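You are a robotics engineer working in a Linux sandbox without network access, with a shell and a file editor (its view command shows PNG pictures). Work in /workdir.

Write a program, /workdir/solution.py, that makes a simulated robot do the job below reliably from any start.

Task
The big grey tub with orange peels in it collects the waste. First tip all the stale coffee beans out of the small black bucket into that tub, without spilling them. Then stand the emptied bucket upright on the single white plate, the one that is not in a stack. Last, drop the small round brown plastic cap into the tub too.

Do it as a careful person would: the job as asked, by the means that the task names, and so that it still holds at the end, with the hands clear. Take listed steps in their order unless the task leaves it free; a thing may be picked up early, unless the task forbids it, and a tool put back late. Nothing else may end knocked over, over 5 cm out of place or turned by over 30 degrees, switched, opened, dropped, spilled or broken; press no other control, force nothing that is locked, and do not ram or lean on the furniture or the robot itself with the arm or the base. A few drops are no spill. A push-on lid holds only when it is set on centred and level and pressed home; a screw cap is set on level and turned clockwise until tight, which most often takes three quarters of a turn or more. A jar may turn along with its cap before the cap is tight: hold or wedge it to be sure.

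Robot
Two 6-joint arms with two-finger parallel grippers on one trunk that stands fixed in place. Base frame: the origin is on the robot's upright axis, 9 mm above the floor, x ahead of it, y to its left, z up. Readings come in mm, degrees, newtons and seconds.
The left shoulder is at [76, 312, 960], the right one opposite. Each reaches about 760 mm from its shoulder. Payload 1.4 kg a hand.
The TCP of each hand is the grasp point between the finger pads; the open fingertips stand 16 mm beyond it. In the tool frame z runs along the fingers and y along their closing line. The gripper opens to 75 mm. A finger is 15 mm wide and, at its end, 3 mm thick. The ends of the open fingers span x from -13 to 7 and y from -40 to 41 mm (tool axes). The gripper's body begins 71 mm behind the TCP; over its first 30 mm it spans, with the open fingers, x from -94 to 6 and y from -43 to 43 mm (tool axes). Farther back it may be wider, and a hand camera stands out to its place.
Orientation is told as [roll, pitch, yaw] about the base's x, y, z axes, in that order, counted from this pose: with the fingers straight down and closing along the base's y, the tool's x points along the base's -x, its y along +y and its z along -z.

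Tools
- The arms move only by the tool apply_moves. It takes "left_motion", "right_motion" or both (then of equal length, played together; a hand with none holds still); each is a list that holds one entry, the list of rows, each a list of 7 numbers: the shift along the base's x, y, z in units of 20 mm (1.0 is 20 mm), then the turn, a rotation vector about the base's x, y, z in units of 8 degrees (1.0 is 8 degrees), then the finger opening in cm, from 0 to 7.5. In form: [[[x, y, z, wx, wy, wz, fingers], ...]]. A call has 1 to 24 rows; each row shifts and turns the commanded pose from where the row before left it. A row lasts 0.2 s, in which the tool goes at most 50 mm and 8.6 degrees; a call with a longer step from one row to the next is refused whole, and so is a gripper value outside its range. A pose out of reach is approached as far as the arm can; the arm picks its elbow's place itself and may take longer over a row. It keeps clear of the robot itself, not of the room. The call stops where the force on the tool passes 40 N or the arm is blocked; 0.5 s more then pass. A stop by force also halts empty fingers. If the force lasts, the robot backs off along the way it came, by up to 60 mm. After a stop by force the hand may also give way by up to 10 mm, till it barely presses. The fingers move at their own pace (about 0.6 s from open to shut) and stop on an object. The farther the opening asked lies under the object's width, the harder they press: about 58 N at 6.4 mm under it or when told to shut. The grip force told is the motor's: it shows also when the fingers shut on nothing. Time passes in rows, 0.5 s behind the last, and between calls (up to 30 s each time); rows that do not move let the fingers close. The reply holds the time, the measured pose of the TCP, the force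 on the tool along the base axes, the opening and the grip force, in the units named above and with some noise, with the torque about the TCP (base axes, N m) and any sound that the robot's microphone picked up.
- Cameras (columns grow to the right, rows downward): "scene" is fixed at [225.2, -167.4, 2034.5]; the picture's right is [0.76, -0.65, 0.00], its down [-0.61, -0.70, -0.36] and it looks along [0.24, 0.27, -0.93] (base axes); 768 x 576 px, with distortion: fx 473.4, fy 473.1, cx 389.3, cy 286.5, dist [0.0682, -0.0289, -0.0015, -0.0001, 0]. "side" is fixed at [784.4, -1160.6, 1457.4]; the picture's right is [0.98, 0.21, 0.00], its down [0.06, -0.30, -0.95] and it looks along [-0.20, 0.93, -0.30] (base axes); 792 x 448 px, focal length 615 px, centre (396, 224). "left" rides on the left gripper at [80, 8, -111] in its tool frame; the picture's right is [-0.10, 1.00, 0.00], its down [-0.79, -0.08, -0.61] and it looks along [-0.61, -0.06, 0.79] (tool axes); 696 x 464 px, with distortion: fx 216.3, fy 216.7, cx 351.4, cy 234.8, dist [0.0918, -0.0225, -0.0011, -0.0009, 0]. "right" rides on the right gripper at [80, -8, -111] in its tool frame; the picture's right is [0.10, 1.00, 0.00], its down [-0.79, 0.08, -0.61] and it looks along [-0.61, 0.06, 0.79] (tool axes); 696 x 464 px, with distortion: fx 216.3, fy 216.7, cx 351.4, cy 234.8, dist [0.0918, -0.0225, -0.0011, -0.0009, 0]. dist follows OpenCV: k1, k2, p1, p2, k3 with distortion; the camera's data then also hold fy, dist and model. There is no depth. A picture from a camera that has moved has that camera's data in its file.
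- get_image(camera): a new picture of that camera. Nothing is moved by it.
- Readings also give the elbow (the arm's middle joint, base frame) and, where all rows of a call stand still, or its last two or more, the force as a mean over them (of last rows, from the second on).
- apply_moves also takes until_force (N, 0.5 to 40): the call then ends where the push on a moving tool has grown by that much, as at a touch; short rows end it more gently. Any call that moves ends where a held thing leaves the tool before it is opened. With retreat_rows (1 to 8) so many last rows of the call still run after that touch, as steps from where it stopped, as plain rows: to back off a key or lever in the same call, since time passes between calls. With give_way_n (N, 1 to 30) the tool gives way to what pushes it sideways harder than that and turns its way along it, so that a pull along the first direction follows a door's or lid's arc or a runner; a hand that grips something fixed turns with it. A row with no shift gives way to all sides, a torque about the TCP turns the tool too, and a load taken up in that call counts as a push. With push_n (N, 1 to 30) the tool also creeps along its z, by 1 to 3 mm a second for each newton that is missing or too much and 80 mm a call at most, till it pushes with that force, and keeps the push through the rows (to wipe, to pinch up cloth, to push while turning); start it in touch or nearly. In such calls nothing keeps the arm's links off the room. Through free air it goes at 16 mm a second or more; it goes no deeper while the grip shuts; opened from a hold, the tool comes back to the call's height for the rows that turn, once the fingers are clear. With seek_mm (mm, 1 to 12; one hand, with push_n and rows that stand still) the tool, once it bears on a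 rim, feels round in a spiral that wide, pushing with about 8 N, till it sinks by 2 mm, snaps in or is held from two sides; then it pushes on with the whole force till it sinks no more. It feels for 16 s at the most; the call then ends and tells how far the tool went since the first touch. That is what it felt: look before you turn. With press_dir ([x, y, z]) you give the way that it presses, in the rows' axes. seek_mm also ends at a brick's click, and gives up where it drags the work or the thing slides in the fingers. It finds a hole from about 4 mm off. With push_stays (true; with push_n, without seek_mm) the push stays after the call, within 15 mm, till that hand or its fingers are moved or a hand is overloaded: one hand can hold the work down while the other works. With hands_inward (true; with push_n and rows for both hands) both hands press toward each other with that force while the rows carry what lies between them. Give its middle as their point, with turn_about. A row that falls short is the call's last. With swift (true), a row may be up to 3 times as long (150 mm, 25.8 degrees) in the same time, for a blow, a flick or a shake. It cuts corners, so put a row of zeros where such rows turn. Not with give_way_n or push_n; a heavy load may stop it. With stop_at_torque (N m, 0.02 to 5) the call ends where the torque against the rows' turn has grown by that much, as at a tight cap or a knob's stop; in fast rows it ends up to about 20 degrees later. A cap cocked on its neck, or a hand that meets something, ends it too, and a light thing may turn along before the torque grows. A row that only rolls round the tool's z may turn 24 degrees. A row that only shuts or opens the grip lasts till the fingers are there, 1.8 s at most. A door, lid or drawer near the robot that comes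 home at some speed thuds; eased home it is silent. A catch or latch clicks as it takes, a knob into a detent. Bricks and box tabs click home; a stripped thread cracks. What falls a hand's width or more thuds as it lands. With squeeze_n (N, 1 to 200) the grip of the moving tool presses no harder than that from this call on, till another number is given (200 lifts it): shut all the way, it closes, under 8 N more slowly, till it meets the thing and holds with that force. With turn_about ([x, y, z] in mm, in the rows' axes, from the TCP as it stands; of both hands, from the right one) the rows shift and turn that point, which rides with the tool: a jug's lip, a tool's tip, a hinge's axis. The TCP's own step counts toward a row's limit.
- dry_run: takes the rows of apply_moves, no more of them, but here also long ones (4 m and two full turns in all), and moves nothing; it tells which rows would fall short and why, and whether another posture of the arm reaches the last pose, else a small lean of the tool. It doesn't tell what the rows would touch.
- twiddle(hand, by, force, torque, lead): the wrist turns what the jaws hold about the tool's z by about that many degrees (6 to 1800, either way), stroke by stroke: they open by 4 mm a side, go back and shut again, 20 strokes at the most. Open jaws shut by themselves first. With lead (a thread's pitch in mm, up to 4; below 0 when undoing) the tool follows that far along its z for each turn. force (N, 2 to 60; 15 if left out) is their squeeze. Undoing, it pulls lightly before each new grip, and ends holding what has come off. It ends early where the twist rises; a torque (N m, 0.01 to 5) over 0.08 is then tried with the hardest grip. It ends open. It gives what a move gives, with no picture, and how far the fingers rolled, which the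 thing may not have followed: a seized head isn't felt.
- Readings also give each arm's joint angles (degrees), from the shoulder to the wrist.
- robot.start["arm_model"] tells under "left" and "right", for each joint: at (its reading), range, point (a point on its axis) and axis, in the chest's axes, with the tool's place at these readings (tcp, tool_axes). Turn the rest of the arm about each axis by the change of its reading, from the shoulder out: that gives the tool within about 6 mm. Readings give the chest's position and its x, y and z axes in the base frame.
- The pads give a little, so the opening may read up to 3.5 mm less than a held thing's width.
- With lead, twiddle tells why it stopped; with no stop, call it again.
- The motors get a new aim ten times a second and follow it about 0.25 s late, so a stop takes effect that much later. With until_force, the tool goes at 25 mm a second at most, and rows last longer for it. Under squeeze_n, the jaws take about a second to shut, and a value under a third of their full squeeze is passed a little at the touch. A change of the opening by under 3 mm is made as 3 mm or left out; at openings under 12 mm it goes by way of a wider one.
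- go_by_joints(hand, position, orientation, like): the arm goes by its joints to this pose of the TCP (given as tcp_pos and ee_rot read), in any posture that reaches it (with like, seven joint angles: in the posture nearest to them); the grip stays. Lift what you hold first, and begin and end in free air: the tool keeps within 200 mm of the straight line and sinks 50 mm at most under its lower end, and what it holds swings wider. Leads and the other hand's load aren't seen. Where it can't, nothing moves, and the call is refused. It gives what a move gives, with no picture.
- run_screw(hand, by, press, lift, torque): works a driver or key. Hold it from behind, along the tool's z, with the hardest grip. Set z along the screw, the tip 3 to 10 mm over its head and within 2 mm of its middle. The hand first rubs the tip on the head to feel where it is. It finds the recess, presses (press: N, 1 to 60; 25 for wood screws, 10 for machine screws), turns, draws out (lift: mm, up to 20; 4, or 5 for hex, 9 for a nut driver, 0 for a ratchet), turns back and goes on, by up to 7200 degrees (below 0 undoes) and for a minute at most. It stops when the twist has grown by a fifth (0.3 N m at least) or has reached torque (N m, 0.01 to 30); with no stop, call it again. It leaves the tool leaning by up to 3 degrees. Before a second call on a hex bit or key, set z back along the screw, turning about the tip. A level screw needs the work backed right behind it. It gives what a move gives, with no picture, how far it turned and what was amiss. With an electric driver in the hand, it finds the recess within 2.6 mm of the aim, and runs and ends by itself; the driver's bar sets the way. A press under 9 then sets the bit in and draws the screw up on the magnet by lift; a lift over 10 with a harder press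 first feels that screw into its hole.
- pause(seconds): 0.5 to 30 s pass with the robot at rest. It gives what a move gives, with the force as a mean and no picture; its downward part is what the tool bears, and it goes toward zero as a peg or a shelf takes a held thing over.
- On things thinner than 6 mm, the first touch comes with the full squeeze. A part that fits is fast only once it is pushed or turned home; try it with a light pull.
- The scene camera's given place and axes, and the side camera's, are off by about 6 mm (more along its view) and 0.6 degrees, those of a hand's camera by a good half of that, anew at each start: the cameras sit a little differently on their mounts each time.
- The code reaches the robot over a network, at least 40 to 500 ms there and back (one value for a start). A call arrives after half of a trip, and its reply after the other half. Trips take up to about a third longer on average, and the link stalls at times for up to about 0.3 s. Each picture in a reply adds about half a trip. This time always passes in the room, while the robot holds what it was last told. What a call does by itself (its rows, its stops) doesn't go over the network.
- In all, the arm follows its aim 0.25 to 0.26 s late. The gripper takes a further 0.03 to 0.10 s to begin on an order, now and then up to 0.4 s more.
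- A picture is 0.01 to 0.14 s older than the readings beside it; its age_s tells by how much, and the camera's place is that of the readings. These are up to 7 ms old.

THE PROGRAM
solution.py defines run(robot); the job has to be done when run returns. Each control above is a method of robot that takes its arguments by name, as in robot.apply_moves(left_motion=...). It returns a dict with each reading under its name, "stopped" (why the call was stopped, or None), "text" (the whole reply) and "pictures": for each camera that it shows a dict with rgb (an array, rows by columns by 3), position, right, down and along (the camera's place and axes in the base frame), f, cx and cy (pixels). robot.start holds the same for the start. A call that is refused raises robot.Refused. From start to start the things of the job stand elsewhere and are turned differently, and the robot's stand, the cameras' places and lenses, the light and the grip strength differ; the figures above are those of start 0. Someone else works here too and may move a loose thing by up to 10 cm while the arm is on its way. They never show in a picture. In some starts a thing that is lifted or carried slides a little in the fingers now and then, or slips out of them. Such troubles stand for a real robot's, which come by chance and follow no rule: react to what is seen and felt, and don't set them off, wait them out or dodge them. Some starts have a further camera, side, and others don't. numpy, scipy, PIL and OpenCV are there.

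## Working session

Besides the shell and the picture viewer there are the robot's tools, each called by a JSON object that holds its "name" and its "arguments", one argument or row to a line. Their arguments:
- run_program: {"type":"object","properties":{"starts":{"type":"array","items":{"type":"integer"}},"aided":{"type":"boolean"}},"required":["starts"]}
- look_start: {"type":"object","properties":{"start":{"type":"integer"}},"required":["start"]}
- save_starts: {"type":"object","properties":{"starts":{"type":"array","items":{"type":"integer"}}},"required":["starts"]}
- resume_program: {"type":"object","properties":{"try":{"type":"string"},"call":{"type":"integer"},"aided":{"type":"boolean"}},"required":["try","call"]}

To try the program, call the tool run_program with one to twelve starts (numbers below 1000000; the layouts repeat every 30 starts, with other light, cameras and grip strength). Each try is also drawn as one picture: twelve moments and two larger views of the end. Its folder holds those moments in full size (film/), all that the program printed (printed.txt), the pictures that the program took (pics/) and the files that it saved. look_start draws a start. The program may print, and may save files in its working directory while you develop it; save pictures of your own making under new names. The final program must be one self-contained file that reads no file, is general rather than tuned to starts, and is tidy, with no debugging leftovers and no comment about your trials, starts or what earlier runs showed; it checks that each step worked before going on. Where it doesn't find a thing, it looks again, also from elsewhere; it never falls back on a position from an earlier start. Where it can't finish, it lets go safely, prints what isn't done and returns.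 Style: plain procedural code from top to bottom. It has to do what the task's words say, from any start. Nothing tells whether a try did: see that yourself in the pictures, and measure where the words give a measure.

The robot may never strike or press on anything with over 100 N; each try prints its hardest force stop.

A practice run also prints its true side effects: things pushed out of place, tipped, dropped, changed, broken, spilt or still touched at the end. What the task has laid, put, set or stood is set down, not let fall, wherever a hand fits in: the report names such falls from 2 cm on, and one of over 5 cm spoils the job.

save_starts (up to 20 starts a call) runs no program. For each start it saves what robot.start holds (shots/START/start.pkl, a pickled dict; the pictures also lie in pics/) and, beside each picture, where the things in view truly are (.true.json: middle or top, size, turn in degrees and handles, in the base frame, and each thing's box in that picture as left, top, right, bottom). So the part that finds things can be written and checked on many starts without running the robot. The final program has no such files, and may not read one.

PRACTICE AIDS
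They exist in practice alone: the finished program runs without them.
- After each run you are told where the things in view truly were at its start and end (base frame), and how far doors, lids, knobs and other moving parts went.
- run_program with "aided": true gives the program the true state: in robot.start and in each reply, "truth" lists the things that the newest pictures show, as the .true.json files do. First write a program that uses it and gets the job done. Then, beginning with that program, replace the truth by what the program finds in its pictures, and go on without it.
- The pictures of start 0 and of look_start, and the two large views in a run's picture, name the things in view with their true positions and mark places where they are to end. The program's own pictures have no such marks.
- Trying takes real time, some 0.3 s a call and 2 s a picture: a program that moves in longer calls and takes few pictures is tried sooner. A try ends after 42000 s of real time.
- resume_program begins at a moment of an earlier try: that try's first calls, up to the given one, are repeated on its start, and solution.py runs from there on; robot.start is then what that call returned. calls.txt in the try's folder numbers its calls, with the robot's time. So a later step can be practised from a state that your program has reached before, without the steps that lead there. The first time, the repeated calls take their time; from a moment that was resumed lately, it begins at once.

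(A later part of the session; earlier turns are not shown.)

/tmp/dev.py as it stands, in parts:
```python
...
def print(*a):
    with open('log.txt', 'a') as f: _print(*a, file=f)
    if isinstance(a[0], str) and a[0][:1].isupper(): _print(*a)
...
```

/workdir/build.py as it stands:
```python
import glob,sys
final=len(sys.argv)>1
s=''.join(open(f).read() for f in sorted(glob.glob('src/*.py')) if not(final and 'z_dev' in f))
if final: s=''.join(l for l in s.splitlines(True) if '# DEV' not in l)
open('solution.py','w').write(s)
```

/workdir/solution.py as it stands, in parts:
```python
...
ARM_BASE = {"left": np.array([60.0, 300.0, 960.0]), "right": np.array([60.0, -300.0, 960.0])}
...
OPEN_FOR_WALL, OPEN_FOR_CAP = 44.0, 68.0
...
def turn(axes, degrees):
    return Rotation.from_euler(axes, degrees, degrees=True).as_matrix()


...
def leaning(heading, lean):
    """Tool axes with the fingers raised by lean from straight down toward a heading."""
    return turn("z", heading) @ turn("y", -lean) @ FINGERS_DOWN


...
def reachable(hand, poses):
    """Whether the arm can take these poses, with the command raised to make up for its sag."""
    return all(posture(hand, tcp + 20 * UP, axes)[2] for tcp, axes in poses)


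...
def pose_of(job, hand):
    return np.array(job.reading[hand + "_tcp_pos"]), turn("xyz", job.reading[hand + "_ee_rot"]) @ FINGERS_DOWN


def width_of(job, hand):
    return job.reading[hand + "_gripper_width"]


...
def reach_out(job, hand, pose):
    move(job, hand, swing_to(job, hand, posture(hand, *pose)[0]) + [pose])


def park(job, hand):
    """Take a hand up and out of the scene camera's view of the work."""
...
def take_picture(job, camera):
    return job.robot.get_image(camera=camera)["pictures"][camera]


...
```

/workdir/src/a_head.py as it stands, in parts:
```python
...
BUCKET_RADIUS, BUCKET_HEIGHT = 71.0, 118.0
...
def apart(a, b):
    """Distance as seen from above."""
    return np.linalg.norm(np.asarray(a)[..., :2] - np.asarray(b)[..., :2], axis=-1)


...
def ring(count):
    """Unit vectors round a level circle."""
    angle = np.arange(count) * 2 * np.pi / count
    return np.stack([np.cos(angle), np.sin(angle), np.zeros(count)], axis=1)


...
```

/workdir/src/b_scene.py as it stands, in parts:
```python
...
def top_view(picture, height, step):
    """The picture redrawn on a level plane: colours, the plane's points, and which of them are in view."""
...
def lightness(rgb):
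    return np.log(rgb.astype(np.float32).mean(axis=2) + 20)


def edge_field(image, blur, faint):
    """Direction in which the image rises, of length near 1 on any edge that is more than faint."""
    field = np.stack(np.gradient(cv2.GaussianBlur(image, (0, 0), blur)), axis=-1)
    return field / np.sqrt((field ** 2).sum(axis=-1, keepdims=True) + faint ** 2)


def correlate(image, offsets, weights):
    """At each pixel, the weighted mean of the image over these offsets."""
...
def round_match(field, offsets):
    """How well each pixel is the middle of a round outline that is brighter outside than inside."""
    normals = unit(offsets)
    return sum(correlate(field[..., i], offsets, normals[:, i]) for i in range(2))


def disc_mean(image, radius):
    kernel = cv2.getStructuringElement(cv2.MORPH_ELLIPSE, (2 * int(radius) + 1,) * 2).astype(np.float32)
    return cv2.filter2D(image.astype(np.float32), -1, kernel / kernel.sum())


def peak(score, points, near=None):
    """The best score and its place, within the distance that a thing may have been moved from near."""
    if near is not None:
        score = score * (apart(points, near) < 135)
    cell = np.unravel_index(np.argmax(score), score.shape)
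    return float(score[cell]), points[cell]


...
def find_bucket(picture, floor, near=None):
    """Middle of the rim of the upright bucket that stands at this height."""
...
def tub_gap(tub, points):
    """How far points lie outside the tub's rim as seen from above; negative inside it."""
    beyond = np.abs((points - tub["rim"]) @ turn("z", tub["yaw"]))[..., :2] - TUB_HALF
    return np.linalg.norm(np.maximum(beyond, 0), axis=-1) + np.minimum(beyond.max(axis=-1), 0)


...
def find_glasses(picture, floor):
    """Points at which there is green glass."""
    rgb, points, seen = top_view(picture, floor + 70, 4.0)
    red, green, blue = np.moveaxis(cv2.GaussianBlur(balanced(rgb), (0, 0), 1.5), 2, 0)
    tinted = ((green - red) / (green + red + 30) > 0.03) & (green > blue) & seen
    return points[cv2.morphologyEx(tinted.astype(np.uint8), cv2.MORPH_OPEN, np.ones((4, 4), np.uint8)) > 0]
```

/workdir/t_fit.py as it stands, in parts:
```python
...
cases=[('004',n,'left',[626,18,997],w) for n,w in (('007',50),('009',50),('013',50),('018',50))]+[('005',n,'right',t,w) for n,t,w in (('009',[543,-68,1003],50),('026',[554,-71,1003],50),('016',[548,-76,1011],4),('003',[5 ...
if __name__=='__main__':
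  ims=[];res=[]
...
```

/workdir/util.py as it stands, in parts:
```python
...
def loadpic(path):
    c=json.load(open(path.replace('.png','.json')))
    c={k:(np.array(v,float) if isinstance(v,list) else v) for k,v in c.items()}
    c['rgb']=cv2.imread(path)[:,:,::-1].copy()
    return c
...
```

{"name": "run_program", "arguments": {
  "starts": [226,424,426,427,430,431,432,435,437,440,441,442],
  "aided": false
}}

```text
start 226: the program ran to its end; ended at 304 s after 150 calls; force stops 0; side effects: none; picture: runs/026_start226/film.png
truly, at the start (base frame, mm): table bin middle [589.0, -122.0, 934.0], turned 93.0 degrees; bussing tub middle [595.0, 184.0, 955.0], turned 1.0 degrees; breakfast plate middle [486.0, -339.0, 887.0], turned 93.0 degrees; lid middle [433.0, -112.0, 884.0], turned 85.0 degrees; clean bench second drawer middle [590.0, 401.0, 742.0], slid to 0.0 (shut 0.0, open 350.0); squeezed orange peel middle [500.0, 172.0, 894.0], turned 1.0 degrees; squeezed orange peel middle [595.0, 204.0, 894.0], turned 41.0 degrees; clean bench third drawer middle [544.0, -147.0, 742.0], slid to 0.0 (shut 0.0, open 350.0); juice glass middle [678.0, -333.0, 919.0], turned 85.0 degrees; water-spotted glass middle [671.0, -423.0, 919.0], turned 85.0 degrees; squeezed orange peel middle [690.0, 175.0, 894.0], turned 81.0 degrees
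truly, at the end (base frame, mm): table bin middle [488.0, -335.0, 942.0], turned 64.0 degrees; bussing tub middle [594.0, 182.0, 955.0], turned 1.0 degrees; breakfast plate middle [486.0, -339.0, 887.0], turned 93.0 degrees; lid middle [599.0, 159.0, 906.0], turned 104.0 degrees
truly, parts that move: clean bench second drawer slides from 0 (shut) to 350 (open) mm: 0 at the start, 0 to 0 on the way, 0 at the end; clean bench third drawer slides from 0 (shut) to 350 (open) mm: 0 at the start, 0 to 0 on the way, 0 at the end; glass polisher switch turns from -11 (shut) to 11 (open) degrees: -11 at the start, -11 to -11 on the way, -11 at the end; clean bench fourth drawer slides from 0 (shut) to 350 (open) mm: 0 at the start, 0 to 0 on the way, 0 at the end; polisher brush turns from 0 (shut) to 360 (open) degrees: 0 at the start, 0 to 0 on the way, 0 at the end
Setback: the bucket is no longer where it was
Done.

start 424: the program ran to its end; ended at 241 s after 119 calls; force stops 0; side effects: none; picture: runs/026_start424/film.png
truly, at the start (base frame, mm): table bin middle [551.0, -53.0, 934.0], turned 87.0 degrees; bussing tub middle [641.0, 238.0, 955.0], turned 173.0 degrees; breakfast plate middle [420.0, -295.0, 886.0], turned 150.0 degrees; lid middle [427.0, -28.0, 884.0], turned 83.0 degrees; squeezed orange peel middle [548.0, 259.0, 893.0], turned -107.0 degrees; squeezed orange peel middle [639.0, 218.0, 893.0], turned -147.0 degrees; glass polisher switch middle [589.0, -666.0, 934.0], turned to -11.0 degrees (shut -11.0, open 11.0); clean bench second drawer middle [593.0, 401.0, 742.0], slid to 0.0 (shut 0.0, open 350.0); water-spotted glass middle [644.0, -425.0, 919.0], turned 83.0 degrees; clean bench fourth drawer middle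 [460.0, -691.0, 742.0], slid to 0.0 (shut 0.0, open 350.0)
truly, at the end (base frame, mm): table bin middle [422.0, -291.0, 942.0], turned 37.0 degrees; bussing tub middle [641.0, 238.0, 955.0], turned 173.0 degrees; breakfast plate middle [420.0, -295.0, 886.0], turned 150.0 degrees; lid middle [659.0, 246.0, 908.0], turned 118.0 degrees
truly, parts that move: glass polisher switch turns from -11 (shut) to 11 (open) degrees: -11 at the start, -11 to -11 on the way, -11 at the end; clean bench second drawer slides from 0 (shut) to 350 (open) mm: 0 at the start, 0 to 0 on the way, 0 at the end; clean bench fourth drawer slides from 0 (shut) to 350 (open) mm: 0 at the start, 0 to 0 on the way, 0 at the end; clean bench third drawer slides from 0 (shut) to 350 (open) mm: 0 at the start, 0 to 0 on the way, 0 at the end
Setback: the right hand does not see the bucket where it should be
Done.

start 426: the program ran to its end; ended at 213 s after 109 calls; force stops 0; side effects: none; picture: runs/026_start426/film.png
truly, at the start (base frame, mm): table bin middle [626.0, 18.0, 949.0], turned 23.0 degrees; bussing tub middle [638.0, 321.0, 970.0], turned -179.0 degrees; breakfast plate middle [515.0, -233.0, 901.0], turned 132.0 degrees; lid middle [464.0, 27.0, 899.0], turned 91.0 degrees; squeezed orange peel middle [543.0, 329.0, 908.0], turned -99.0 degrees; clean bench third drawer middle [578.0, -46.0, 757.0], slid to 0.0 (shut 0.0, open 350.0); clean bench fourth drawer middle [588.0, -596.0, 757.0], slid to 0.0 (shut 0.0, open 350.0); water-spotted glass middle [733.0, -307.0, 934.0], turned 91.0 degrees; clean bench second drawer middle [568.0, 504.0, 757.0], slid to 0.0 (shut 0.0, open 350.0); juice glass middle [731.0, -217.0, 934.0], turned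 91.0 degrees; squeezed orange peel middle [639.0, 301.0, 908.0], turned -139.0 degrees
truly, at the end (base frame, mm): table bin middle [516.0, -229.0, 957.0], turned 17.0 degrees; bussing tub middle [638.0, 321.0, 970.0], turned -179.0 degrees; breakfast plate middle [515.0, -233.0, 901.0], turned 132.0 degrees; lid middle [675.0, 326.0, 920.0], turned 145.0 degrees; squeezed orange peel middle [543.0, 329.0, 908.0], turned -99.0 degrees
truly, parts that move: clean bench third drawer slides from 0 (shut) to 350 (open) mm: 0 at the start, 0 to 0 on the way, 0 at the end; clean bench fourth drawer slides from 0 (shut) to 350 (open) mm: 0 at the start, 0 to 0 on the way, 0 at the end; clean bench second drawer slides from 0 (shut) to 350 (open) mm: 0 at the start, 0 to 0 on the way, 0 at the end; glass polisher switch turns from -11 (shut) to 11 (open) degrees: -11 at the start, -11 to -11 on the way, -11 at the end; polisher brush turns from 0 (shut) to 360 (open) degrees: 0 at the start, 0 to 0 on the way, 0 at the end
Done.

start 427: the program ran to its end; ended at 230 s after 110 calls; force stops 0; side effects: none; picture: runs/026_start427/film.png
truly, at the start (base frame, mm): table bin middle [608.0, -31.0, 947.0], turned -177.0 degrees; bussing tub middle [563.0, 247.0, 968.0], turned -178.0 degrees; breakfast plate middle [475.0, -289.0, 900.0], turned -64.0 degrees; lid middle [421.0, -39.0, 897.0], turned 93.0 degrees; squeezed orange peel middle [467.0, 254.0, 907.0], turned -98.0 degrees; clean bench fourth drawer middle [556.0, -529.0, 756.0], slid to 0.0 (shut 0.0, open 350.0); water-spotted glass middle [693.0, -236.0, 933.0], turned 93.0 degrees; clean bench second drawer middle [507.0, 570.0, 756.0], slid to 0.0 (shut 0.0, open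 350.0); clean bench third drawer middle [532.0, 21.0, 756.0], slid to 0.0 (shut 0.0, open 350.0); juice glass middle [689.0, -147.0, 933.0], turned 93.0 degrees; glass polisher switch middle [679.0, -483.0, 947.0], turned to -11.0 degrees (shut -11.0, open 11.0); squeezed orange peel middle [563.0, 227.0, 907.0], turned -138.0 degrees
truly, at the end (base frame, mm): table bin middle [473.0, -283.0, 956.0], turned 146.0 degrees; bussing tub middle [563.0, 247.0, 968.0], turned -178.0 degrees; breakfast plate middle [475.0, -289.0, 900.0], turned -64.0 degrees; lid middle [658.0, 181.0, 901.0], turned -107.0 degrees; squeezed orange peel middle [467.0, 254.0, 907.0], turned -98.0 degrees
truly, parts that move: clean bench fourth drawer slides from 0 (shut) to 350 (open) mm: 0 at the start, 0 to 0 on the way, 0 at the end; clean bench second drawer slides from 0 (shut) to 350 (open) mm: 0 at the start, 0 to 0 on the way, 0 at the end; clean bench third drawer slides from 0 (shut) to 350 (open) mm: 0 at the start, 0 to 0 on the way, 0 at the end; glass polisher switch turns from -11 (shut) to 11 (open) degrees: -11 at the start, -11 to -11 on the way, -11 at the end; polisher brush turns from 0 (shut) to 360 (open) degrees: 0 at the start, 0 to 0 on the way, 0 at the end
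Done.

start 430: the program ran to its end; ended at 190 s after 106 calls; force stops 0; side effects: none; picture: runs/026_start430/film.png
truly, at the start (base frame, mm): table bin middle [589.0, -2.0, 948.0], turned 91.0 degrees; bussing tub middle [524.0, 274.0, 969.0], turned -177.0 degrees; breakfast plate middle [458.0, -309.0, 901.0], turned 19.0 degrees; lid middle [439.0, -6.0, 898.0], turned 91.0 degrees; squeezed orange peel middle [429.0, 280.0, 908.0], turned -97.0 degrees; clean bench third drawer middle [553.0, -59.0, 756.0], slid to 0.0 (shut 0.0, open 350.0); squeezed orange peel middle [525.0, 254.0, 908.0], turned -137.0 degrees; water-spotted glass middle [709.0, -319.0, 933.0], turned 91.0 degrees; juice glass middle [707.0, -229.0, 933.0], turned 91.0 degrees; clean bench second drawer middle [540.0, 491.0, 756.0], slid to 0.0 (shut 0.0, open 350.0); clean bench fourth drawer middle [566.0, -609.0, 756.0], slid to 0.0 (shut 0.0, open 350.0); squeezed orange peel middle [619.0, 289.0, 908.0], turned -177.0 degrees
truly, at the end (base frame, mm): table bin middle [458.0, -311.0, 956.0], turned 53.0 degrees; bussing tub middle [524.0, 274.0, 969.0], turned -177.0 degrees; breakfast plate middle [458.0, -309.0, 901.0], turned 19.0 degrees; lid middle [520.0, 293.0, 922.0], turned 105.0 degrees; squeezed orange peel middle [429.0, 280.0, 908.0], turned -97.0 degrees
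truly, parts that move: clean bench third drawer slides from 0 (shut) to 350 (open) mm: 0 at the start, 0 to 0 on the way, 0 at the end; clean bench second drawer slides from 0 (shut) to 350 (open) mm: 0 at the start, 0 to 0 on the way, 0 at the end; clean bench fourth drawer slides from 0 (shut) to 350 (open) mm: 0 at the start, 0 to 0 on the way, 0 at the end; polisher brush turns from 0 (shut) to 360 (open) degrees: 0 at the start, 0 to 0 on the way, 0 at the end; glass polisher switch turns from -11 (shut) to 11 (open) degrees: -11 at the start, -11 to -11 on the way, -11 at the end
Done.

start 431: the program ran to its end; ended at 167 s after 60 calls; force stops 0; side effects: none; picture: runs/026_start431/film.png
truly, at the start (base frame, mm): table bin middle [570.0, -25.0, 940.0], turned -96.0 degrees; bussing tub middle [611.0, 300.0, 961.0], turned 14.0 degrees; breakfast plate middle [491.0, -308.0, 893.0], turned -15.0 degrees; lid middle [414.0, -43.0, 890.0], turned 89.0 degrees; clean bench fourth drawer middle [516.0, -548.0, 748.0], slid to 0.0 (shut 0.0, open 350.0); squeezed orange peel middle [521.0, 267.0, 900.0], turned 14.0 degrees; water-spotted glass middle [672.0, -265.0, 925.0], turned 89.0 degrees; juice glass middle [674.0, -175.0, 925.0], turned 89.0 degrees; clean bench third drawer middle [528.0, 2.0, 748.0], slid to 0.0 (shut 0.0, open 350.0); glass polisher switch middle [642.0, -511.0, 940.0], turned to -11.0 degrees (shut -11.0, open 11.0); squeezed orange peel middle [606.0, 320.0, 900.0], turned 54.0 degrees; clean bench second drawer middle [539.0, 552.0, 748.0], slid to 0.0 (shut 0.0, open 350.0)
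truly, at the end (base frame, mm): table bin middle [676.0, -17.0, 940.0], turned -104.0 degrees; bussing tub middle [611.0, 300.0, 961.0], turned 14.0 degrees; breakfast plate middle [491.0, -308.0, 893.0], turned -15.0 degrees; lid middle [414.0, -43.0, 890.0], turned 89.0 degrees
truly, parts that move: clean bench fourth drawer slides from 0 (shut) to 350 (open) mm: 0 at the start, 0 to 0 on the way, 0 at the end; clean bench third drawer slides from 0 (shut) to 350 (open) mm: 0 at the start, 0 to 0 on the way, 0 at the end; glass polisher switch turns from -11 (shut) to 11 (open) degrees: -11 at the start, -11 to -11 on the way, -11 at the end; clean bench second drawer slides from 0 (shut) to 350 (open) mm: 0 at the start, 0 to 0 on the way, 0 at the end
Setback: the bucket is no longer where it was
Setback: the right hand does not get at the bucket
Setback: the right hand does not get at the bucket
Setback: the right hand does not get at the bucket
Setback: the right hand does not get at the bucket
Setback: the right hand does not get at the bucket
Not done: the bucket is not on the plate; the cap is not in the tub

start 432: the program ran to its end; ended at 209 s after 108 calls; force stops 0; side effects: none; picture: runs/026_start432/film.png
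truly, at the start (base frame, mm): table bin middle [600.0, -60.0, 931.0], turned 122.0 degrees; bussing tub middle [617.0, 271.0, 952.0], turned -175.0 degrees; breakfast plate middle [534.0, -290.0, 883.0], turned -90.0 degrees; lid middle [461.0, -33.0, 881.0], turned 95.0 degrees; squeezed orange peel middle [521.0, 273.0, 890.0], turned -95.0 degrees; clean bench third drawer middle [578.0, -79.0, 739.0], slid to 0.0 (shut 0.0, open 350.0); clean bench second drawer middle [533.0, 469.0, 739.0], slid to 0.0 (shut 0.0, open 350.0); juice glass middle [742.0, -240.0, 916.0], turned 95.0 degrees; water-spotted glass middle [750.0, -329.0, 916.0], turned 95.0 degrees
truly, at the end (base frame, mm): table bin middle [528.0, -286.0, 939.0], turned 100.0 degrees; bussing tub middle [617.0, 271.0, 952.0], turned -175.0 degrees; breakfast plate middle [534.0, -290.0, 883.0], turned -90.0 degrees; lid middle [641.0, 180.0, 888.0], turned 141.0 degrees
truly, parts that move: clean bench third drawer slides from 0 (shut) to 350 (open) mm: 0 at the start, 0 to 0 on the way, 0 at the end; clean bench second drawer slides from 0 (shut) to 350 (open) mm: 0 at the start, 0 to 0 on the way, 0 at the end; glass polisher switch turns from -11 (shut) to 11 (open) degrees: -11 at the start, -11 to -11 on the way, -11 at the end; clean bench fourth drawer slides from 0 (shut) to 350 (open) mm: 0 at the start, 0 to 0 on the way, 0 at the end; polisher brush turns from 0 (shut) to 360 (open) degrees: 0 at the start, 0 to 0 on the way, 0 at the end
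Done.

start 435: the program ran to its end; ended at 246 s after 132 calls; force stops 0; side effects: none; picture: runs/026_start435/film.png
truly, at the start (base frame, mm): table bin middle [619.0, -35.0, 931.0], turned -179.0 degrees; bussing tub middle [659.0, 306.0, 952.0], turned 178.0 degrees; breakfast plate middle [543.0, -300.0, 884.0], turned -60.0 degrees; lid middle [469.0, 22.0, 881.0], turned 88.0 degrees; squeezed orange peel middle [564.0, 319.0, 891.0], turned -102.0 degrees; clean bench third drawer middle [579.0, -51.0, 739.0], slid to 0.0 (shut 0.0, open 350.0); water-spotted glass middle [720.0, -320.0, 916.0], turned 88.0 degrees; clean bench fourth drawer middle [560.0, -600.0, 739.0], slid to 0.0 (shut 0.0, open 350.0); juice glass middle [723.0, -230.0, 916.0], turned 88.0 degrees
truly, at the end (base frame, mm): table bin middle [542.0, -295.0, 940.0], turned 85.0 degrees; bussing tub middle [659.0, 306.0, 952.0], turned 178.0 degrees; breakfast plate middle [543.0, -300.0, 884.0], turned -60.0 degrees; lid middle [698.0, 290.0, 904.0], turned 120.0 degrees
truly, parts that move: clean bench third drawer slides from 0 (shut) to 350 (open) mm: 0 at the start, 0 to 0 on the way, 0 at the end; clean bench fourth drawer slides from 0 (shut) to 350 (open) mm: 0 at the start, 0 to 0 on the way, 0 at the end; glass polisher switch turns from -11 (shut) to 11 (open) degrees: -11 at the start, -11 to -11 on the way, -11 at the end; polisher brush turns from 0 (shut) to 360 (open) degrees: 0 at the start, 0 to 0 on the way, 0 at the end; clean bench second drawer slides from 0 (shut) to 350 (open) mm: 0 at the start, 0 to 0 on the way, 0 at the end
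Setback: stopped in row 4 (left hand): the held thing left the tool; the commanded pose is now the measured one
Done.

start 437: the program ran to its end; ended at 212 s after 110 calls; force stops 0; side effects: none; picture: runs/026_start437/film.png
truly, at the start (base frame, mm): table bin middle [609.0, 48.0, 934.0], turned 80.0 degrees; bussing tub middle [666.0, 335.0, 955.0], turned 177.0 degrees; breakfast plate middle [511.0, -241.0, 887.0], turned -141.0 degrees; lid middle [473.0, 54.0, 884.0], turned 87.0 degrees; squeezed orange peel middle [571.0, 350.0, 894.0], turned -103.0 degrees; clean bench fourth drawer middle [558.0, -556.0, 742.0], slid to 0.0 (shut 0.0, open 350.0); water-spotted glass middle [721.0, -277.0, 919.0], turned 87.0 degrees; clean bench third drawer middle [583.0, -6.0, 742.0], slid to 0.0 (shut 0.0, open 350.0); juice glass middle [725.0, -187.0, 919.0], turned 87.0 degrees; glass polisher switch middle [685.0, -521.0, 934.0], turned to -11.0 degrees (shut -11.0, open 11.0)
truly, at the end (base frame, mm): table bin middle [514.0, -243.0, 943.0], turned 41.0 degrees; bussing tub middle [666.0, 335.0, 955.0], turned 177.0 degrees; breakfast plate middle [511.0, -241.0, 887.0], turned -141.0 degrees; lid middle [700.0, 321.0, 907.0], turned 128.0 degrees
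truly, parts that move: clean bench fourth drawer slides from 0 (shut) to 350 (open) mm: 0 at the start, 0 to 0 on the way, 0 at the end; clean bench third drawer slides from 0 (shut) to 350 (open) mm: 0 at the start, 0 to 0 on the way, 0 at the end; glass polisher switch turns from -11 (shut) to 11 (open) degrees: -11 at the start, -11 to -11 on the way, -11 at the end; polisher brush turns from 0 (shut) to 360 (open) degrees: 0 at the start, 0 to 0 on the way, 0 at the end
Done.

start 440: the program ran to its end; ended at 246 s after 145 calls; force stops 0; side effects: none; picture: runs/026_start440/film.png
truly, at the start (base frame, mm): table bin middle [634.0, -47.0, 935.0], turned 78.0 degrees; bussing tub middle [661.0, 227.0, 956.0], turned 174.0 degrees; breakfast plate middle [511.0, -294.0, 887.0], turned -68.0 degrees; lid middle [450.0, -42.0, 885.0], turned 84.0 degrees; squeezed orange peel middle [567.0, 247.0, 894.0], turned -106.0 degrees; clean bench third drawer middle [557.0, -104.0, 743.0], slid to 0.0 (shut 0.0, open 350.0); clean bench second drawer middle [617.0, 443.0, 743.0], slid to 0.0 (shut 0.0, open 350.0); water-spotted glass middle [677.0, -382.0, 920.0], turned 84.0 degrees; juice glass middle [687.0, -293.0, 920.0], turned 84.0 degrees; squeezed orange peel middle [658.0, 207.0, 894.0], turned -146.0 degrees; clean bench fourth drawer middle [497.0, -650.0, 743.0], slid to 0.0 (shut 0.0, open 350.0)
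truly, at the end (base frame, mm): table bin middle [512.0, -292.0, 943.0], turned 56.0 degrees; bussing tub middle [661.0, 227.0, 956.0], turned 174.0 degrees; breakfast plate middle [511.0, -294.0, 887.0], turned -68.0 degrees; lid middle [700.0, 216.0, 908.0], turned 134.0 degrees
truly, parts that move: clean bench third drawer slides from 0 (shut) to 350 (open) mm: 0 at the start, 0 to 0 on the way, 0 at the end; clean bench second drawer slides from 0 (shut) to 350 (open) mm: 0 at the start, 0 to 0 on the way, 0 at the end; clean bench fourth drawer slides from 0 (shut) to 350 (open) mm: 0 at the start, 0 to 0 on the way, 0 at the end; polisher brush turns from 0 (shut) to 360 (open) degrees: 0 at the start, 0 to 0 on the way, 0 at the end; glass polisher switch turns from -11 (shut) to 11 (open) degrees: -11 at the start, -11 to -11 on the way, -11 at the end
Done.

start 441: the program ran to its end; ended at 262 s after 117 calls; force stops 0; side effects: none; picture: runs/026_start441/film.png
truly, at the start (base frame, mm): table bin middle [611.0, 71.0, 934.0], turned -90.0 degrees; bussing tub middle [611.0, 339.0, 955.0], turned 178.0 degrees; breakfast plate middle [479.0, -221.0, 886.0], turned -124.0 degrees; lid middle [423.0, 55.0, 884.0], turned 88.0 degrees; squeezed orange peel middle [517.0, 352.0, 893.0], turned -102.0 degrees; clean bench third drawer middle [533.0, -50.0, 742.0], slid to 0.0 (shut 0.0, open 350.0); water-spotted glass middle [676.0, -318.0, 919.0], turned 88.0 degrees; juice glass middle [679.0, -228.0, 919.0], turned 88.0 degrees; clean bench fourth drawer middle [518.0, -599.0, 742.0], slid to 0.0 (shut 0.0, open 350.0); glass polisher switch middle [644.0, -563.0, 934.0], turned to -11.0 degrees (shut -11.0, open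 11.0); clean bench second drawer middle [549.0, 500.0, 742.0], slid to 0.0 (shut 0.0, open 350.0); squeezed orange peel middle [611.0, 319.0, 893.0], turned -142.0 degrees
truly, at the end (base frame, mm): table bin middle [479.0, -223.0, 942.0], turned -116.0 degrees; bussing tub middle [611.0, 339.0, 955.0], turned 178.0 degrees; breakfast plate middle [479.0, -221.0, 886.0], turned -124.0 degrees; lid middle [661.0, 360.0, 903.0], turned 120.0 degrees
truly, parts that move: clean bench third drawer slides from 0 (shut) to 350 (open) mm: 0 at the start, 0 to 0 on the way, 0 at the end; clean bench fourth drawer slides from 0 (shut) to 350 (open) mm: 0 at the start, 0 to 0 on the way, 0 at the end; glass polisher switch turns from -11 (shut) to 11 (open) degrees: -11 at the start, -11 to -11 on the way, -11 at the end; clean bench second drawer slides from 0 (shut) to 350 (open) mm: 0 at the start, 0 to 0 on the way, 0 at the end; polisher brush turns from 0 (shut) to 360 (open) degrees: 0 at the start, 0 to 0 on the way, 0 at the end
Done.

start 442: the program ran to its end; ended at 234 s after 117 calls; force stops 0; side effects: none; picture: runs/026_start442/film.png
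truly, at the start (base frame, mm): table bin middle [565.0, -1.0, 948.0], turned 173.0 degrees; bussing tub middle [655.0, 266.0, 969.0], turned 173.0 degrees; breakfast plate middle [457.0, -199.0, 901.0], turned 64.0 degrees; lid middle [443.0, -1.0, 898.0], turned 83.0 degrees; clean bench third drawer middle [545.0, -98.0, 756.0], slid to 0.0 (shut 0.0, open 350.0); juice glass middle [674.0, -288.0, 933.0], turned 83.0 degrees; water-spotted glass middle [664.0, -377.0, 933.0], turned 83.0 degrees; squeezed orange peel middle [562.0, 287.0, 908.0], turned -107.0 degrees
truly, at the end (base frame, mm): table bin middle [456.0, -193.0, 957.0], turned 163.0 degrees; bussing tub middle [655.0, 266.0, 969.0], turned 173.0 degrees; breakfast plate middle [457.0, -199.0, 901.0], turned 64.0 degrees; lid middle [690.0, 282.0, 914.0], turned 135.0 degrees; glass polisher switch middle [610.0, -619.0, 948.0], turned to -11.0 degrees (shut -11.0, open 11.0)
truly, parts that move: clean bench third drawer slides from 0 (shut) to 350 (open) mm: 0 at the start, 0 to 0 on the way, 0 at the end; glass polisher switch turns from -11 (shut) to 11 (open) degrees: -11 at the start, -11 to -11 on the way, -11 at the end; clean bench second drawer slides from 0 (shut) to 350 (open) mm: 0 at the start, 0 to 0 on the way, 0 at the end
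Setback: the bucket is no longer where it was
Done.
```

View /workdir/runs/026_start431/film.png

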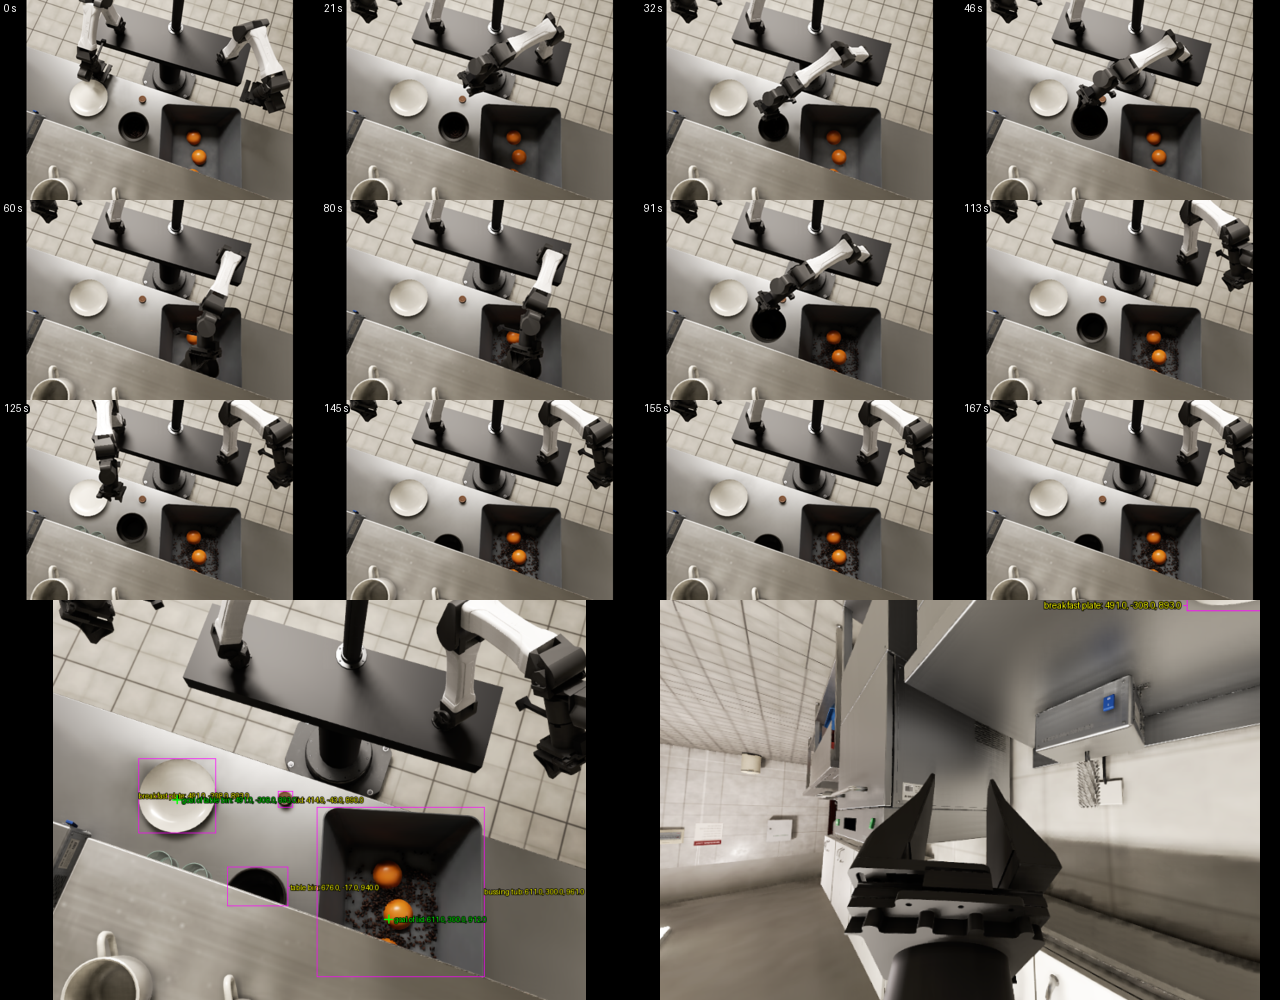

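```bash
cd /workdir && cat util.py | head -30; cat t_plan.py; ls runs/026_start431/pics | grep png | tr '\n' ' '; tail -22 runs/026_start431/calls.txt | tr '\n' ';'
```

```text
import numpy as np,cv2,json,pickle
def loadpic(path):
    c=json.load(open(path.replace('.png','.json')))
    c={k:(np.array(v,float) if isinstance(v,list) else v) for k,v in c.items()}
    c['rgb']=cv2.imread(path)[:,:,::-1].copy()
    return c
def proj(c,P):
    P=np.asarray(P,float)-c['position']
    z=P@c['along'];x=P@c['right']/z;y=P@c['down']/z
    k1,k2,p1,p2,k3=c.get('dist',np.zeros(5));r=x*x+y*y
    g=1+k1*r+k2*r*r
    return np.stack([c['cx']+c['f']*(x*g+2*p1*x*y+p2*(r+2*x*x)),c['cy']+c.get('fy',c['f'])*(y*g+p1*(r+2*y*y)+2*p2*x*y)],-1)
def gam(c,g=0.6): return (255*(c/255.)**g).astype(np.uint8)
import json,glob,time,builtins,sys
from solution import *
print=builtins.print
sh=np.array(eval(sys.argv[1])) if len(sys.argv)>1 else np.array([8,0,15.])
for s in list(range(30,40))+list(range(200,240)):
    T={t['name']:t for f in glob.glob(f'shots/{s}/pics/*.true.json') for t in json.load(open(f))['things']}
    d=pickle.load(open(f'shots/{s}/start.pkl','rb'))
    P=lambda n,h:np.array([*T[n]['centre'][:2],880.+h])
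    job=SimpleNamespace(shift={h:sh for h in ARM_BASE},tub=dict(rim=P('bussing tub',160),yaw=T['bussing tub']['yaw']),bucket=P('table bin',118),plate=P('breakfast plate',22),cap=P('lid',13),glasses=find_glasses(d['pictures']['scene'],880.))
    t=time.time()
    def grip(h,pl):
        rim=job.bucket+job.shift[h];g=wall_grip(rim,*pl);job.hold=((rim-g[0])@g[1],g[1].T);return g
    pl=plan_wall_grip(job,'left',job.bucket);pr=plan_wall_grip(job,'right',job.bucket);pre=''
    job.plumb=dict.fromkeys(ARM_BASE,UP)
    if (pl or (0,90))[1]>64 and (pr or (0,90))[1]<(pl or (0,90))[1]-5:
        grip('right',pr);fp=free_place(job,'right','left');pre='%s pre R%d %s'%(pl and pl[1],pr[1],(fp-job.bucket)[:2].round());job.bucket=fp;pl=plan_wall_grip(job,'left',fp)
    g=grip('left',pl);hold=job.hold
    c=[carried('left',g,hold,h) for h in (920,1005,1095)]
    tp=plan_tipping(job);b=[int((p[0]+p[1]@hold[0]-job.tub['rim']-sh)[0]) for p in tp];gap=max(tub_gap(job.tub,bucket_points(p,hold)).max() for p in tp);ok=reachable('left',c)
    fp=free_place(job,'left','right');pr2=plan_wall_grip(job,'right',fp);mv=(fp-job.bucket)[:2].round();job.bucket=fp
    grip('right',pr2);ps=plan_standing(job,'right',P('breakfast plate',124));job.bucket=P('breakfast plate',124)
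    cp=plan_cap_grip(job);dr=plan_drop(job,cp[0])
    print(s,pre,'L',int(pl[0]),pl[1],'->R',pr2 and pr2[1],mv,'plate',ps and int(tilt_of(ps[1]@job.hold[1])),'tip',b,int(gap),ok,[int(apart(x[0],g[0])) for x in c],'cap',cp[0],int(cp[1]),cp[2],(dr[1][0]-job.tub['rim']-sh).round(),'%.1f'%(time.time()-t))
000_left.png 000_right.png 000_scene.png 000_side.png 005_scene.png 009_left.png 011_left.png 014_left.png 019_scene.png 022_left.png 025_left.png 026_scene.png 029_left.png 043_left.png 044_scene.png 062_scene.png 065_right.png 067_right.png 071_scene.png 072_scene.png 073_scene.png 074_scene.png 075_scene.png 076_scene.png 39 97.9 s apply_moves;40 99.0 s apply_moves;41 100.1 s apply_moves;42 101.3 s apply_moves;43 102.4 s apply_moves;44 103.8 s apply_moves;45 107.0 s apply_moves;46 112.9 s apply_moves;47 114.0 s apply_moves;48 114.4 s get_image;49 125.0 s apply_moves;50 125.3 s get_image;51 128.6 s apply_moves;52 129.2 s get_image;53 133.1 s apply_moves;54 138.8 s apply_moves;55 139.3 s get_image;56 144.7 s get_image;57 150.0 s get_image;58 155.4 s get_image;59 160.9 s get_image;60 166.4 s get_image;
```

```bash
cd /workdir && python3 - <<'E'
from util import *
LOG=[]
for f in ('a_head','b_scene','c_hand','d_plan'): exec(open(f'src/{f}.py').read())
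for n in ('062','071','072','075'):
    p=loadpic(f'runs/026_start431/pics/{n}_scene.png')
    print(n,find_bucket(p,880.),LOG[-1], find_bucket(p,880.,np.array([590,-20,998.])),LOG[-1], len(find_glasses(p,880.)))
print(p['position'])
E
cat runs/0{15,16,18,21,22,23,24}_*/log.txt | grep "^found bucket" | sed "s/.*('bucket', \([0-9.]*\))\]/\1/" | sort -n | uniq -c | head -24 | tr '\n' ';'
```

```text
062 [556. -36. 998.] ('bucket', 0.6297615766525269) [556. -36. 998.] ('bucket', 0.6297615766525269) 0
071 [442. 318. 998.] ('bucket', 0.4421423375606537) [660. -14. 998.] ('bucket', 0.4157915711402893) 0
072 [442. 316. 998.] ('bucket', 0.43837568163871765) [660. -14. 998.] ('bucket', 0.41463056206703186) 0
075 [442. 318. 998.] ('bucket', 0.4428766965866089) [660. -14. 998.] ('bucket', 0.41578733921051025) 0
[ 643.1  144.3 2141.3]
      1 found bucket None [('fit', 0.65), ('tub', 0.69)];      1 found bucket None [('plate', 0.69), ('cap', 0.26)];      1 found bucket None [('plate', 0.7), ('cap', 0.26)];      1 found bucket None [('plate', 0.75), ('cap', 0.29)];      1 found bucket None [('plate', 0.82), ('cap', 0.21)];      1 found bucket None [('tub', 0.58)];      1 found bucket None [('tub', 0.69)];      1 found bucket None [('tub', 0.81)];      8 0.37;      4 0.38;      1 0.39;      1 0.4;      1 0.41;      1 0.42;      2 0.43;      2 0.44;      1 0.45;      1 0.55;      1 0.56;      2 0.59;      3 0.61;      7 0.62;      4 0.63;      2 0.64;
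```

```bash
cd /workdir && cat > t_b2.py <<'E'
from util import *
import glob,re
from multiprocessing import Pool
LOG=[]
for f in ('a_head','b_scene'): exec(open(f'src/{f}.py').read())
def smap(picture,floor=880.):
    rgb, points, seen = top_view(picture, floor + BUCKET_HEIGHT, 2.0)
    field = edge_field(lightness(rgb), 1.0, 0.04) * seen[..., None]
    circle = ring(180)[:, :2]
    outline = sum(round_match(field, circle * radius / 2.0) for radius in (BUCKET_RADIUS, BUCKET_RADIUS - 7)) / 2
    grey = rgb.mean(axis=2)
    inside, around = disc_mean(grey, 25), correlate(grey, circle * 48, np.ones(len(circle)))
    return outline * (inside < 0.7 * around), points
def one(f):
    p=loadpic(f.replace('.true.json','.png'));T={t['name']:t for t in json.load(open(f))['things']}
    if 'table bin' not in T: return None
    s,pts=smap(p);b=np.array(T['table bin']['centre']);tub=dict(rim=np.array(T['bussing tub']['centre']),yaw=T['bussing tub']['yaw'])
    d=apart(pts,b)
    return f.split('/')[1],s[d<40].max(),s[d>110].max(),s[(d>110)&(tub_gap(tub,pts)>30)].max()
if __name__=='__main__':
    R=[r for r in Pool(6).map(one,glob.glob('shots/*/pics/*scene.true.json')) if r]
    for k,n in ((1,'true low'),(2,'false'),(3,'false off tub')):
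        print(n,[(r[0],round(float(r[k]),2)) for r in sorted(R,key=lambda r:r[k],reverse=k>1)[:6]])
    for f in sorted(glob.glob('runs/*/pics/*_left.json')+glob.glob('runs/*/pics/*_right.json')):
        c=json.load(open(f));P=np.array(c['position'])
        if abs(P[2]-1166)<14 and abs(P[0]-279)<14 and (abs(P[1]-250)<14 or abs(P[1]+269)<14):
            s,pts=smap(loadpic(f.replace('.json','.png')));a,pa=peak(s,pts);b,pb=peak(s*(apart(pts,pa)>110),pts)
            print(f[5:],round(a,2),pa[:2],round(b,2),pb[:2])
E
python3 t_b2.py 2>&1 | head -50
```

```text
true low [('238', 0.64), ('206', 0.67), ('223', 0.69), ('34', 0.69), ('7', 0.69), ('19', 0.71)]
false [('205', 0.56), ('11', 0.55), ('204', 0.53), ('19', 0.53), ('231', 0.52), ('29', 0.52)]
false off tub [('231', 0.52), ('29', 0.52), ('34', 0.52), ('204', 0.51), ('17', 0.51), ('38', 0.5)]
005_start16/pics/003_right.json 0.55 [574. -48.] 0.41 [ 754. -550.]
022_start202/pics/007_left.json 0.42 [560.  -4.] 0.36 [ 684. -442.]
022_start202/pics/011_right.json 0.48 [566.   4.] 0.42 [ 908. -610.]
022_start209/pics/008_left.json 0.56 [790.  88.] 0.37 [494. 360.]
022_start209/pics/012_right.json 0.38 [544. 126.] 0.31 [732. 146.]
022_start220/pics/007_left.json 0.55 [596. -10.] 0.36 [ 810. -332.]
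022_start220/pics/011_right.json 0.47 [588. -16.] 0.37 [ 790. -466.]
022_start223/pics/007_left.json 0.45 [582. 350.] 0.29 [ 950. -576.]
022_start223/pics/011_right.json 0.37 [ 850. -504.] 0.35 [442.  20.]
022_start238/pics/008_left.json 0.42 [670. -28.] 0.39 [ 936. -558.]
022_start238/pics/012_right.json 0.38 [678. -30.] 0.36 [462.  92.]
023_start209/pics/010_left.json 0.56 [788.  88.] 0.38 [494. 356.]
023_start209/pics/180_left.json 0.55 [ 678. -296.] 0.39 [ 602. -168.]
023_start223/pics/008_left.json 0.44 [582. 352.] 0.3 [662. -62.]
023_start223/pics/127_left.json 0.51 [ 632. -430.] 0.5 [582. 352.]
023_start238/pics/010_left.json 0.45 [ 936. -552.] 0.4 [666. -26.]
023_start238/pics/014_right.json 0.37 [678. -32.] 0.36 [464.  92.]
023_start238/pics/027_left.json 0.43 [ 940. -560.] 0.41 [668. -28.]
023_start238/pics/031_right.json 0.43 [678. -32.] 0.36 [468.  88.]
024_start232/pics/041_left.json 0.41 [ 718. -382.] 0.38 [540.  94.]
024_start232/pics/052_left.json 0.4 [ 716. -382.] 0.38 [476. 264.]
024_start232/pics/063_left.json 0.41 [ 720. -384.] 0.38 [476. 268.]
024_start232/pics/069_left.json 0.41 [ 728. -334.] 0.38 [474. 260.]
024_start232/pics/079_left.json 0.41 [ 722. -384.] 0.38 [640. 118.]
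024_start232/pics/089_left.json 0.41 [ 720. -382.] 0.38 [542.  94.]
```

```bash
cd /workdir && cat > t_b3.py <<'E'
from util import *
import glob,re,sys
from multiprocessing import Pool
LOG=[]
for f in ('a_head','b_scene'): exec(open(f'src/{f}.py').read())
def feats(picture,floor=880.):
    circle = ring(180)[:, :2];O=[];D=[]
    for h,radii in ((118,(71,64)),(79,(70.6,)),(0,(44,))):
        rgb, points, seen = top_view(picture, floor + h, 2.0)
        field = edge_field(lightness(rgb), 1.0, 0.04) * seen[..., None]
        O+=[round_match(field, circle * r / 2.0) for r in radii]
        grey = rgb.mean(axis=2)
        D.append(disc_mean(grey, 0.35*radii[0]))
        if h==118: around=correlate(grey, circle * 48, np.ones(len(circle)));med=np.median(grey[seen])
    return np.array(O+D+[around,np.full(around.shape,med)],np.float32),points
OV={'022_start202':None,'022_start209':None,'022_start220':None,'022_start223':None,'022_start238':None,'023_start238':None}
def one(a):
    f,b=a;F,pts=feats(loadpic(f));return f,b,F.astype(np.float16)
if __name__=='__main__':
    J=[]
    tr=lambda f:[t['centre'] for t in json.load(open(f))['things'] if t['name']=='table bin']
    for f in glob.glob('shots/*/pics/*scene.true.json'): J.append((f.replace('.true.json','.png'),tr(f)[0]))
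    for f in sorted(glob.glob('runs/02[2347]*/pics/*_left.json')+glob.glob('runs/02[2347]*/pics/*_right.json')):
        c=json.load(open(f));P=np.array(c['position']);s=f.split('start')[1].split('/')[0]
        if abs(P[2]-1166)<14 and abs(P[0]-279)<14 and (abs(P[1]-250)<14 or abs(P[1]+269)<14) and int(f.split('/')[-1][:3])<45:
            J.append((f.replace('.json','.png'),[0,0,0] if s=='232' else tr(glob.glob(f'shots/{s}/pics/*scene.true.json')[0])[0]))
    J.append(('runs/026_start431/pics/071_scene.png',[676,-17,0]));J.append(('runs/024_start232/pics/038_scene.png',[0,0,0]))
    pickle.dump(Pool(6).map(one,J),open('/tmp/bf.pkl','wb'))
E
python3 t_b3.py && cat > t_b4.py <<'E'
from t_b3 import *
R=pickle.load(open('/tmp/bf.pkl','rb'));pts=top_view(loadpic(R[0][0]),998.,2.)[1]
for f,b,F in R:
    F=F.astype(np.float32);s=(F[0]+F[1])/2*(F[4]<.7*F[7]);d=apart(pts,np.array(b))
    hand='scene' not in f
    if 'runs' in f or f.split('/')[1] in ('205','11','231','34','238','206'):
        o=[]
        for m in (d<(90 if hand else 40),d>130):
            c=np.unravel_index(np.argmax(s*m),s.shape);v=F[:,c[0],c[1]];o.append('%s %s %s'%(pts[c][:2].astype(int),(v[:4]*100).astype(int),(v[4:8]/v[8]*100).astype(int)))
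        print(f[5:].replace('/pics','').replace('_start',' ')[:-4],b[:2],*o)
E
python3 t_b4.py
```

```text
/231/000_scene [611.0, 71.0] [618  62] [90 77 63 24] [ 4  3  1 81] [274  88] [57 47 35 40] [18 17 17 44]
/11/000_scene [570.0, -25.0] [550 -26] [84 95 76  7] [ 5  4  2 90] [424 300] [50 59 52 14] [ 9 10  9 54]
/205/000_scene [663.0, 12.0] [656  14] [81 89 84  6] [ 9  6  2 82] [432 218] [54 57 42 27] [13 12  9 68]
/238/000_scene [684.0, -48.0] [686 -42] [78 48 59 34] [ 2  2  1 99] [564 426] [50 46 36 18] [11 10  9 59]
/206/000_scene [593.0, -22.0] [598 -30] [85 49 83 42] [ 3  3  2 83] [502 304] [51 48 44  3] [11 11 10 57]
/34/000_scene [551.0, -53.0] [540 -56] [91 46 85 36] [  3   4   3 103] [286 -14] [55 48 40 32] [31 31 38 83]
022 202/007_left [565.0, -1.0] [560  -4] [35 49  9 34] [14 38 67 85] [ 684 -442] [35 36  1 11] [ 63  56  89 125]
022 202/011_right [565.0, -1.0] [566   4] [58 37  3 29] [25 46 30 62] [ 908 -610] [ 43  39  28 -12] [ 52  41 101 112]
022 209/008_left [694.0, 87.0] [782  94] [69 36 -7 13] [25 36 22 79] [494 360] [ 37  37  20 -12] [ 35  33 126  82]
022 209/012_right [694.0, 87.0] [732 146] [ 17  44 -39 -22] [28 51 34 49] [544 126] [34 41  7  7] [21 28 69 44]
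022 220/007_left [589.0, -2.0] [596 -10] [ 60  48 -12   1] [18 50 44 81] [ 810 -332] [ 37  34   3 -14] [ 52  84  91 100]
022 220/011_right [589.0, -2.0] [588 -16] [13 81 -8 42] [18 34 23 45] [ 790 -466] [ 38  36  19 -13] [ 55  49 119 121]
022 223/007_left [586.0, 31.0] [570  62] [28 29 25 26] [49 70 69 76] [582 350] [45 44 18 -1] [ 61  78  91 105]
022 223/011_right [586.0, 31.0] [522  94] [ 29  20   8 -12] [31 35 86 45] [ 850 -504] [ 33  40   6 -10] [ 74  91 124 122]
022 238/008_left [684.0, -48.0] [670 -28] [42 41 26 22] [ 29  20  70 102] [ 936 -558] [41 35  1  0] [ 40  96 113  77]
022 238/012_right [684.0, -48.0] [678 -30] [30 46 19 21] [26 38 21 49] [462  92] [33 38 21 -9] [38 31 54 73]
023 209/010_left [694.0, 87.0] [782  88] [66 39 -7  8] [24 38 24 83] [494 356] [ 37  38  20 -12] [ 35  33 126  83]
023 223/008_left [586.0, 31.0] [596   2] [27 31  4 19] [43 56 50 77] [582 352] [44 43 17 -1] [ 61  77  91 106]
023 238/010_left [684.0, -48.0] [666 -26] [39 40 27 24] [ 29  20  70 103] [ 936 -552] [47 42 -9 -3] [ 36  97 116  80]
023 238/014_right [684.0, -48.0] [678 -32] [31 42 15 25] [27 38 21 50] [464  92] [34 37 26 -5] [38 31 51 70]
023 238/027_left [684.0, -48.0] [668 -28] [42 39 26 22] [ 29  19  71 102] [ 940 -560] [44 41 -3 -5] [ 36  99 113  79]
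023 238/031_right [684.0, -48.0] [678 -32] [35 51 14 22] [26 38 20 50] [468  88] [35 36 32  5] [35 31 48 68]
024 232/041_left [0, 0] [ 200 -700] [0 0 0 0] [ 74  92 163  19] [ 718 -382] [ 41  40  11 -12] [ 64  70 107 120]
026 431/071_scene [676, -17] [660 -14] [41 41 42 11] [ 70  69  73 104] [442 318] [43 44 36 19] [ 6  6  6 33]
024 232/038_scene [0, 0] [ 200 -700] [0 0 0 0] [185 185 185  45] [558 328] [ 41  33  15 -10] [33 39 56 71]
```

View /workdir/runs/023_start238/pics/010_left.png

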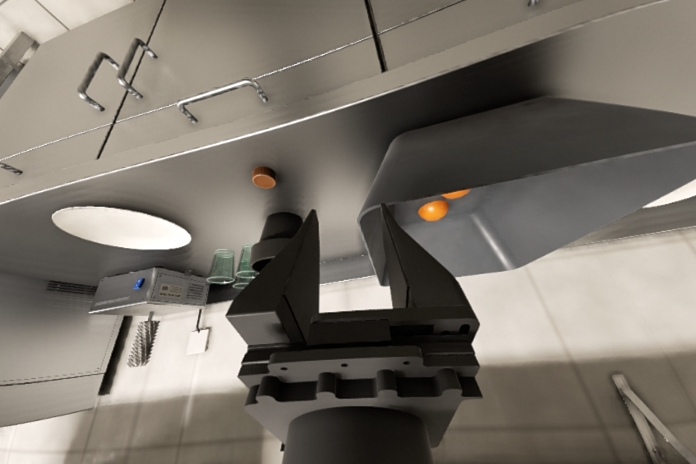

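```bash
cd /workdir && cp solution.py solution_v26.py && python3 - <<'E'
LOG=[]
for f in ('a_head','b_scene','c_hand','d_plan'): exec(open(f'/workdir/src/{f}.py').read())
for hand,az,hd in (('left',-25,-35),('right',20,28)):
  for lean,r,z in ((30,350,150),(38,340,180),(40,350,190),(40,350,200),(42,350,210),(42,370,210),(45,370,225)):
    p=ARM_BASE[hand]+turn('z',az)@[r,0,z],leaning(hd,lean)
    print(hand,lean,r,z,reachable(hand,[p]),(p[0]+p[1]@[80,0,-111]).round())
E
python3 build.py final && cat >> solution.py <<'E'


def run(robot):
    import pickle
    job = SimpleNamespace(robot=robot, reading=robot.start, opening=dict.fromkeys(ARM_BASE, OPEN_FOR_WALL), load=dict.fromkeys(ARM_BASE), shift={hand: np.zeros(3) for hand in ARM_BASE}, tub=None)
    for hand in ARM_BASE: park(job, hand)
    out = []
    for hand, az, hd in (('left', -25, -35), ('right', 20, 28)):
        reach_out(job, hand, (ARM_BASE[hand] + turn('z', az) @ [350, 0, 190], leaning(hd, 40)))
        out.append((hand, take_picture(job, hand), pose_of(job, hand), width_of(job, hand)))
        park(job, hand)
    pickle.dump((out, robot.start['truth'], take_picture(job, 'scene')), open('look.pkl', 'wb'))
E
```

```text
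left 30 350 150 False [ 275.  224. 1166.]
left 38 340 180 True [ 261.  232. 1178.]
left 40 350 190 True [ 269.  228. 1184.]
left 40 350 200 True [ 269.  228. 1194.]
left 42 350 210 True [ 268.  229. 1199.]
left 42 370 210 True [ 286.  220. 1199.]
left 45 370 225 True [ 285.  221. 1207.]
right 30 350 150 True [ 279. -239. 1166.]
right 38 340 180 True [ 263. -245. 1178.]
right 40 350 190 True [ 272. -243. 1184.]
right 40 350 200 True [ 272. -243. 1194.]
right 42 350 210 True [ 271. -243. 1199.]
right 42 370 210 True [ 290. -236. 1199.]
right 45 370 225 True [ 288. -237. 1207.]
```

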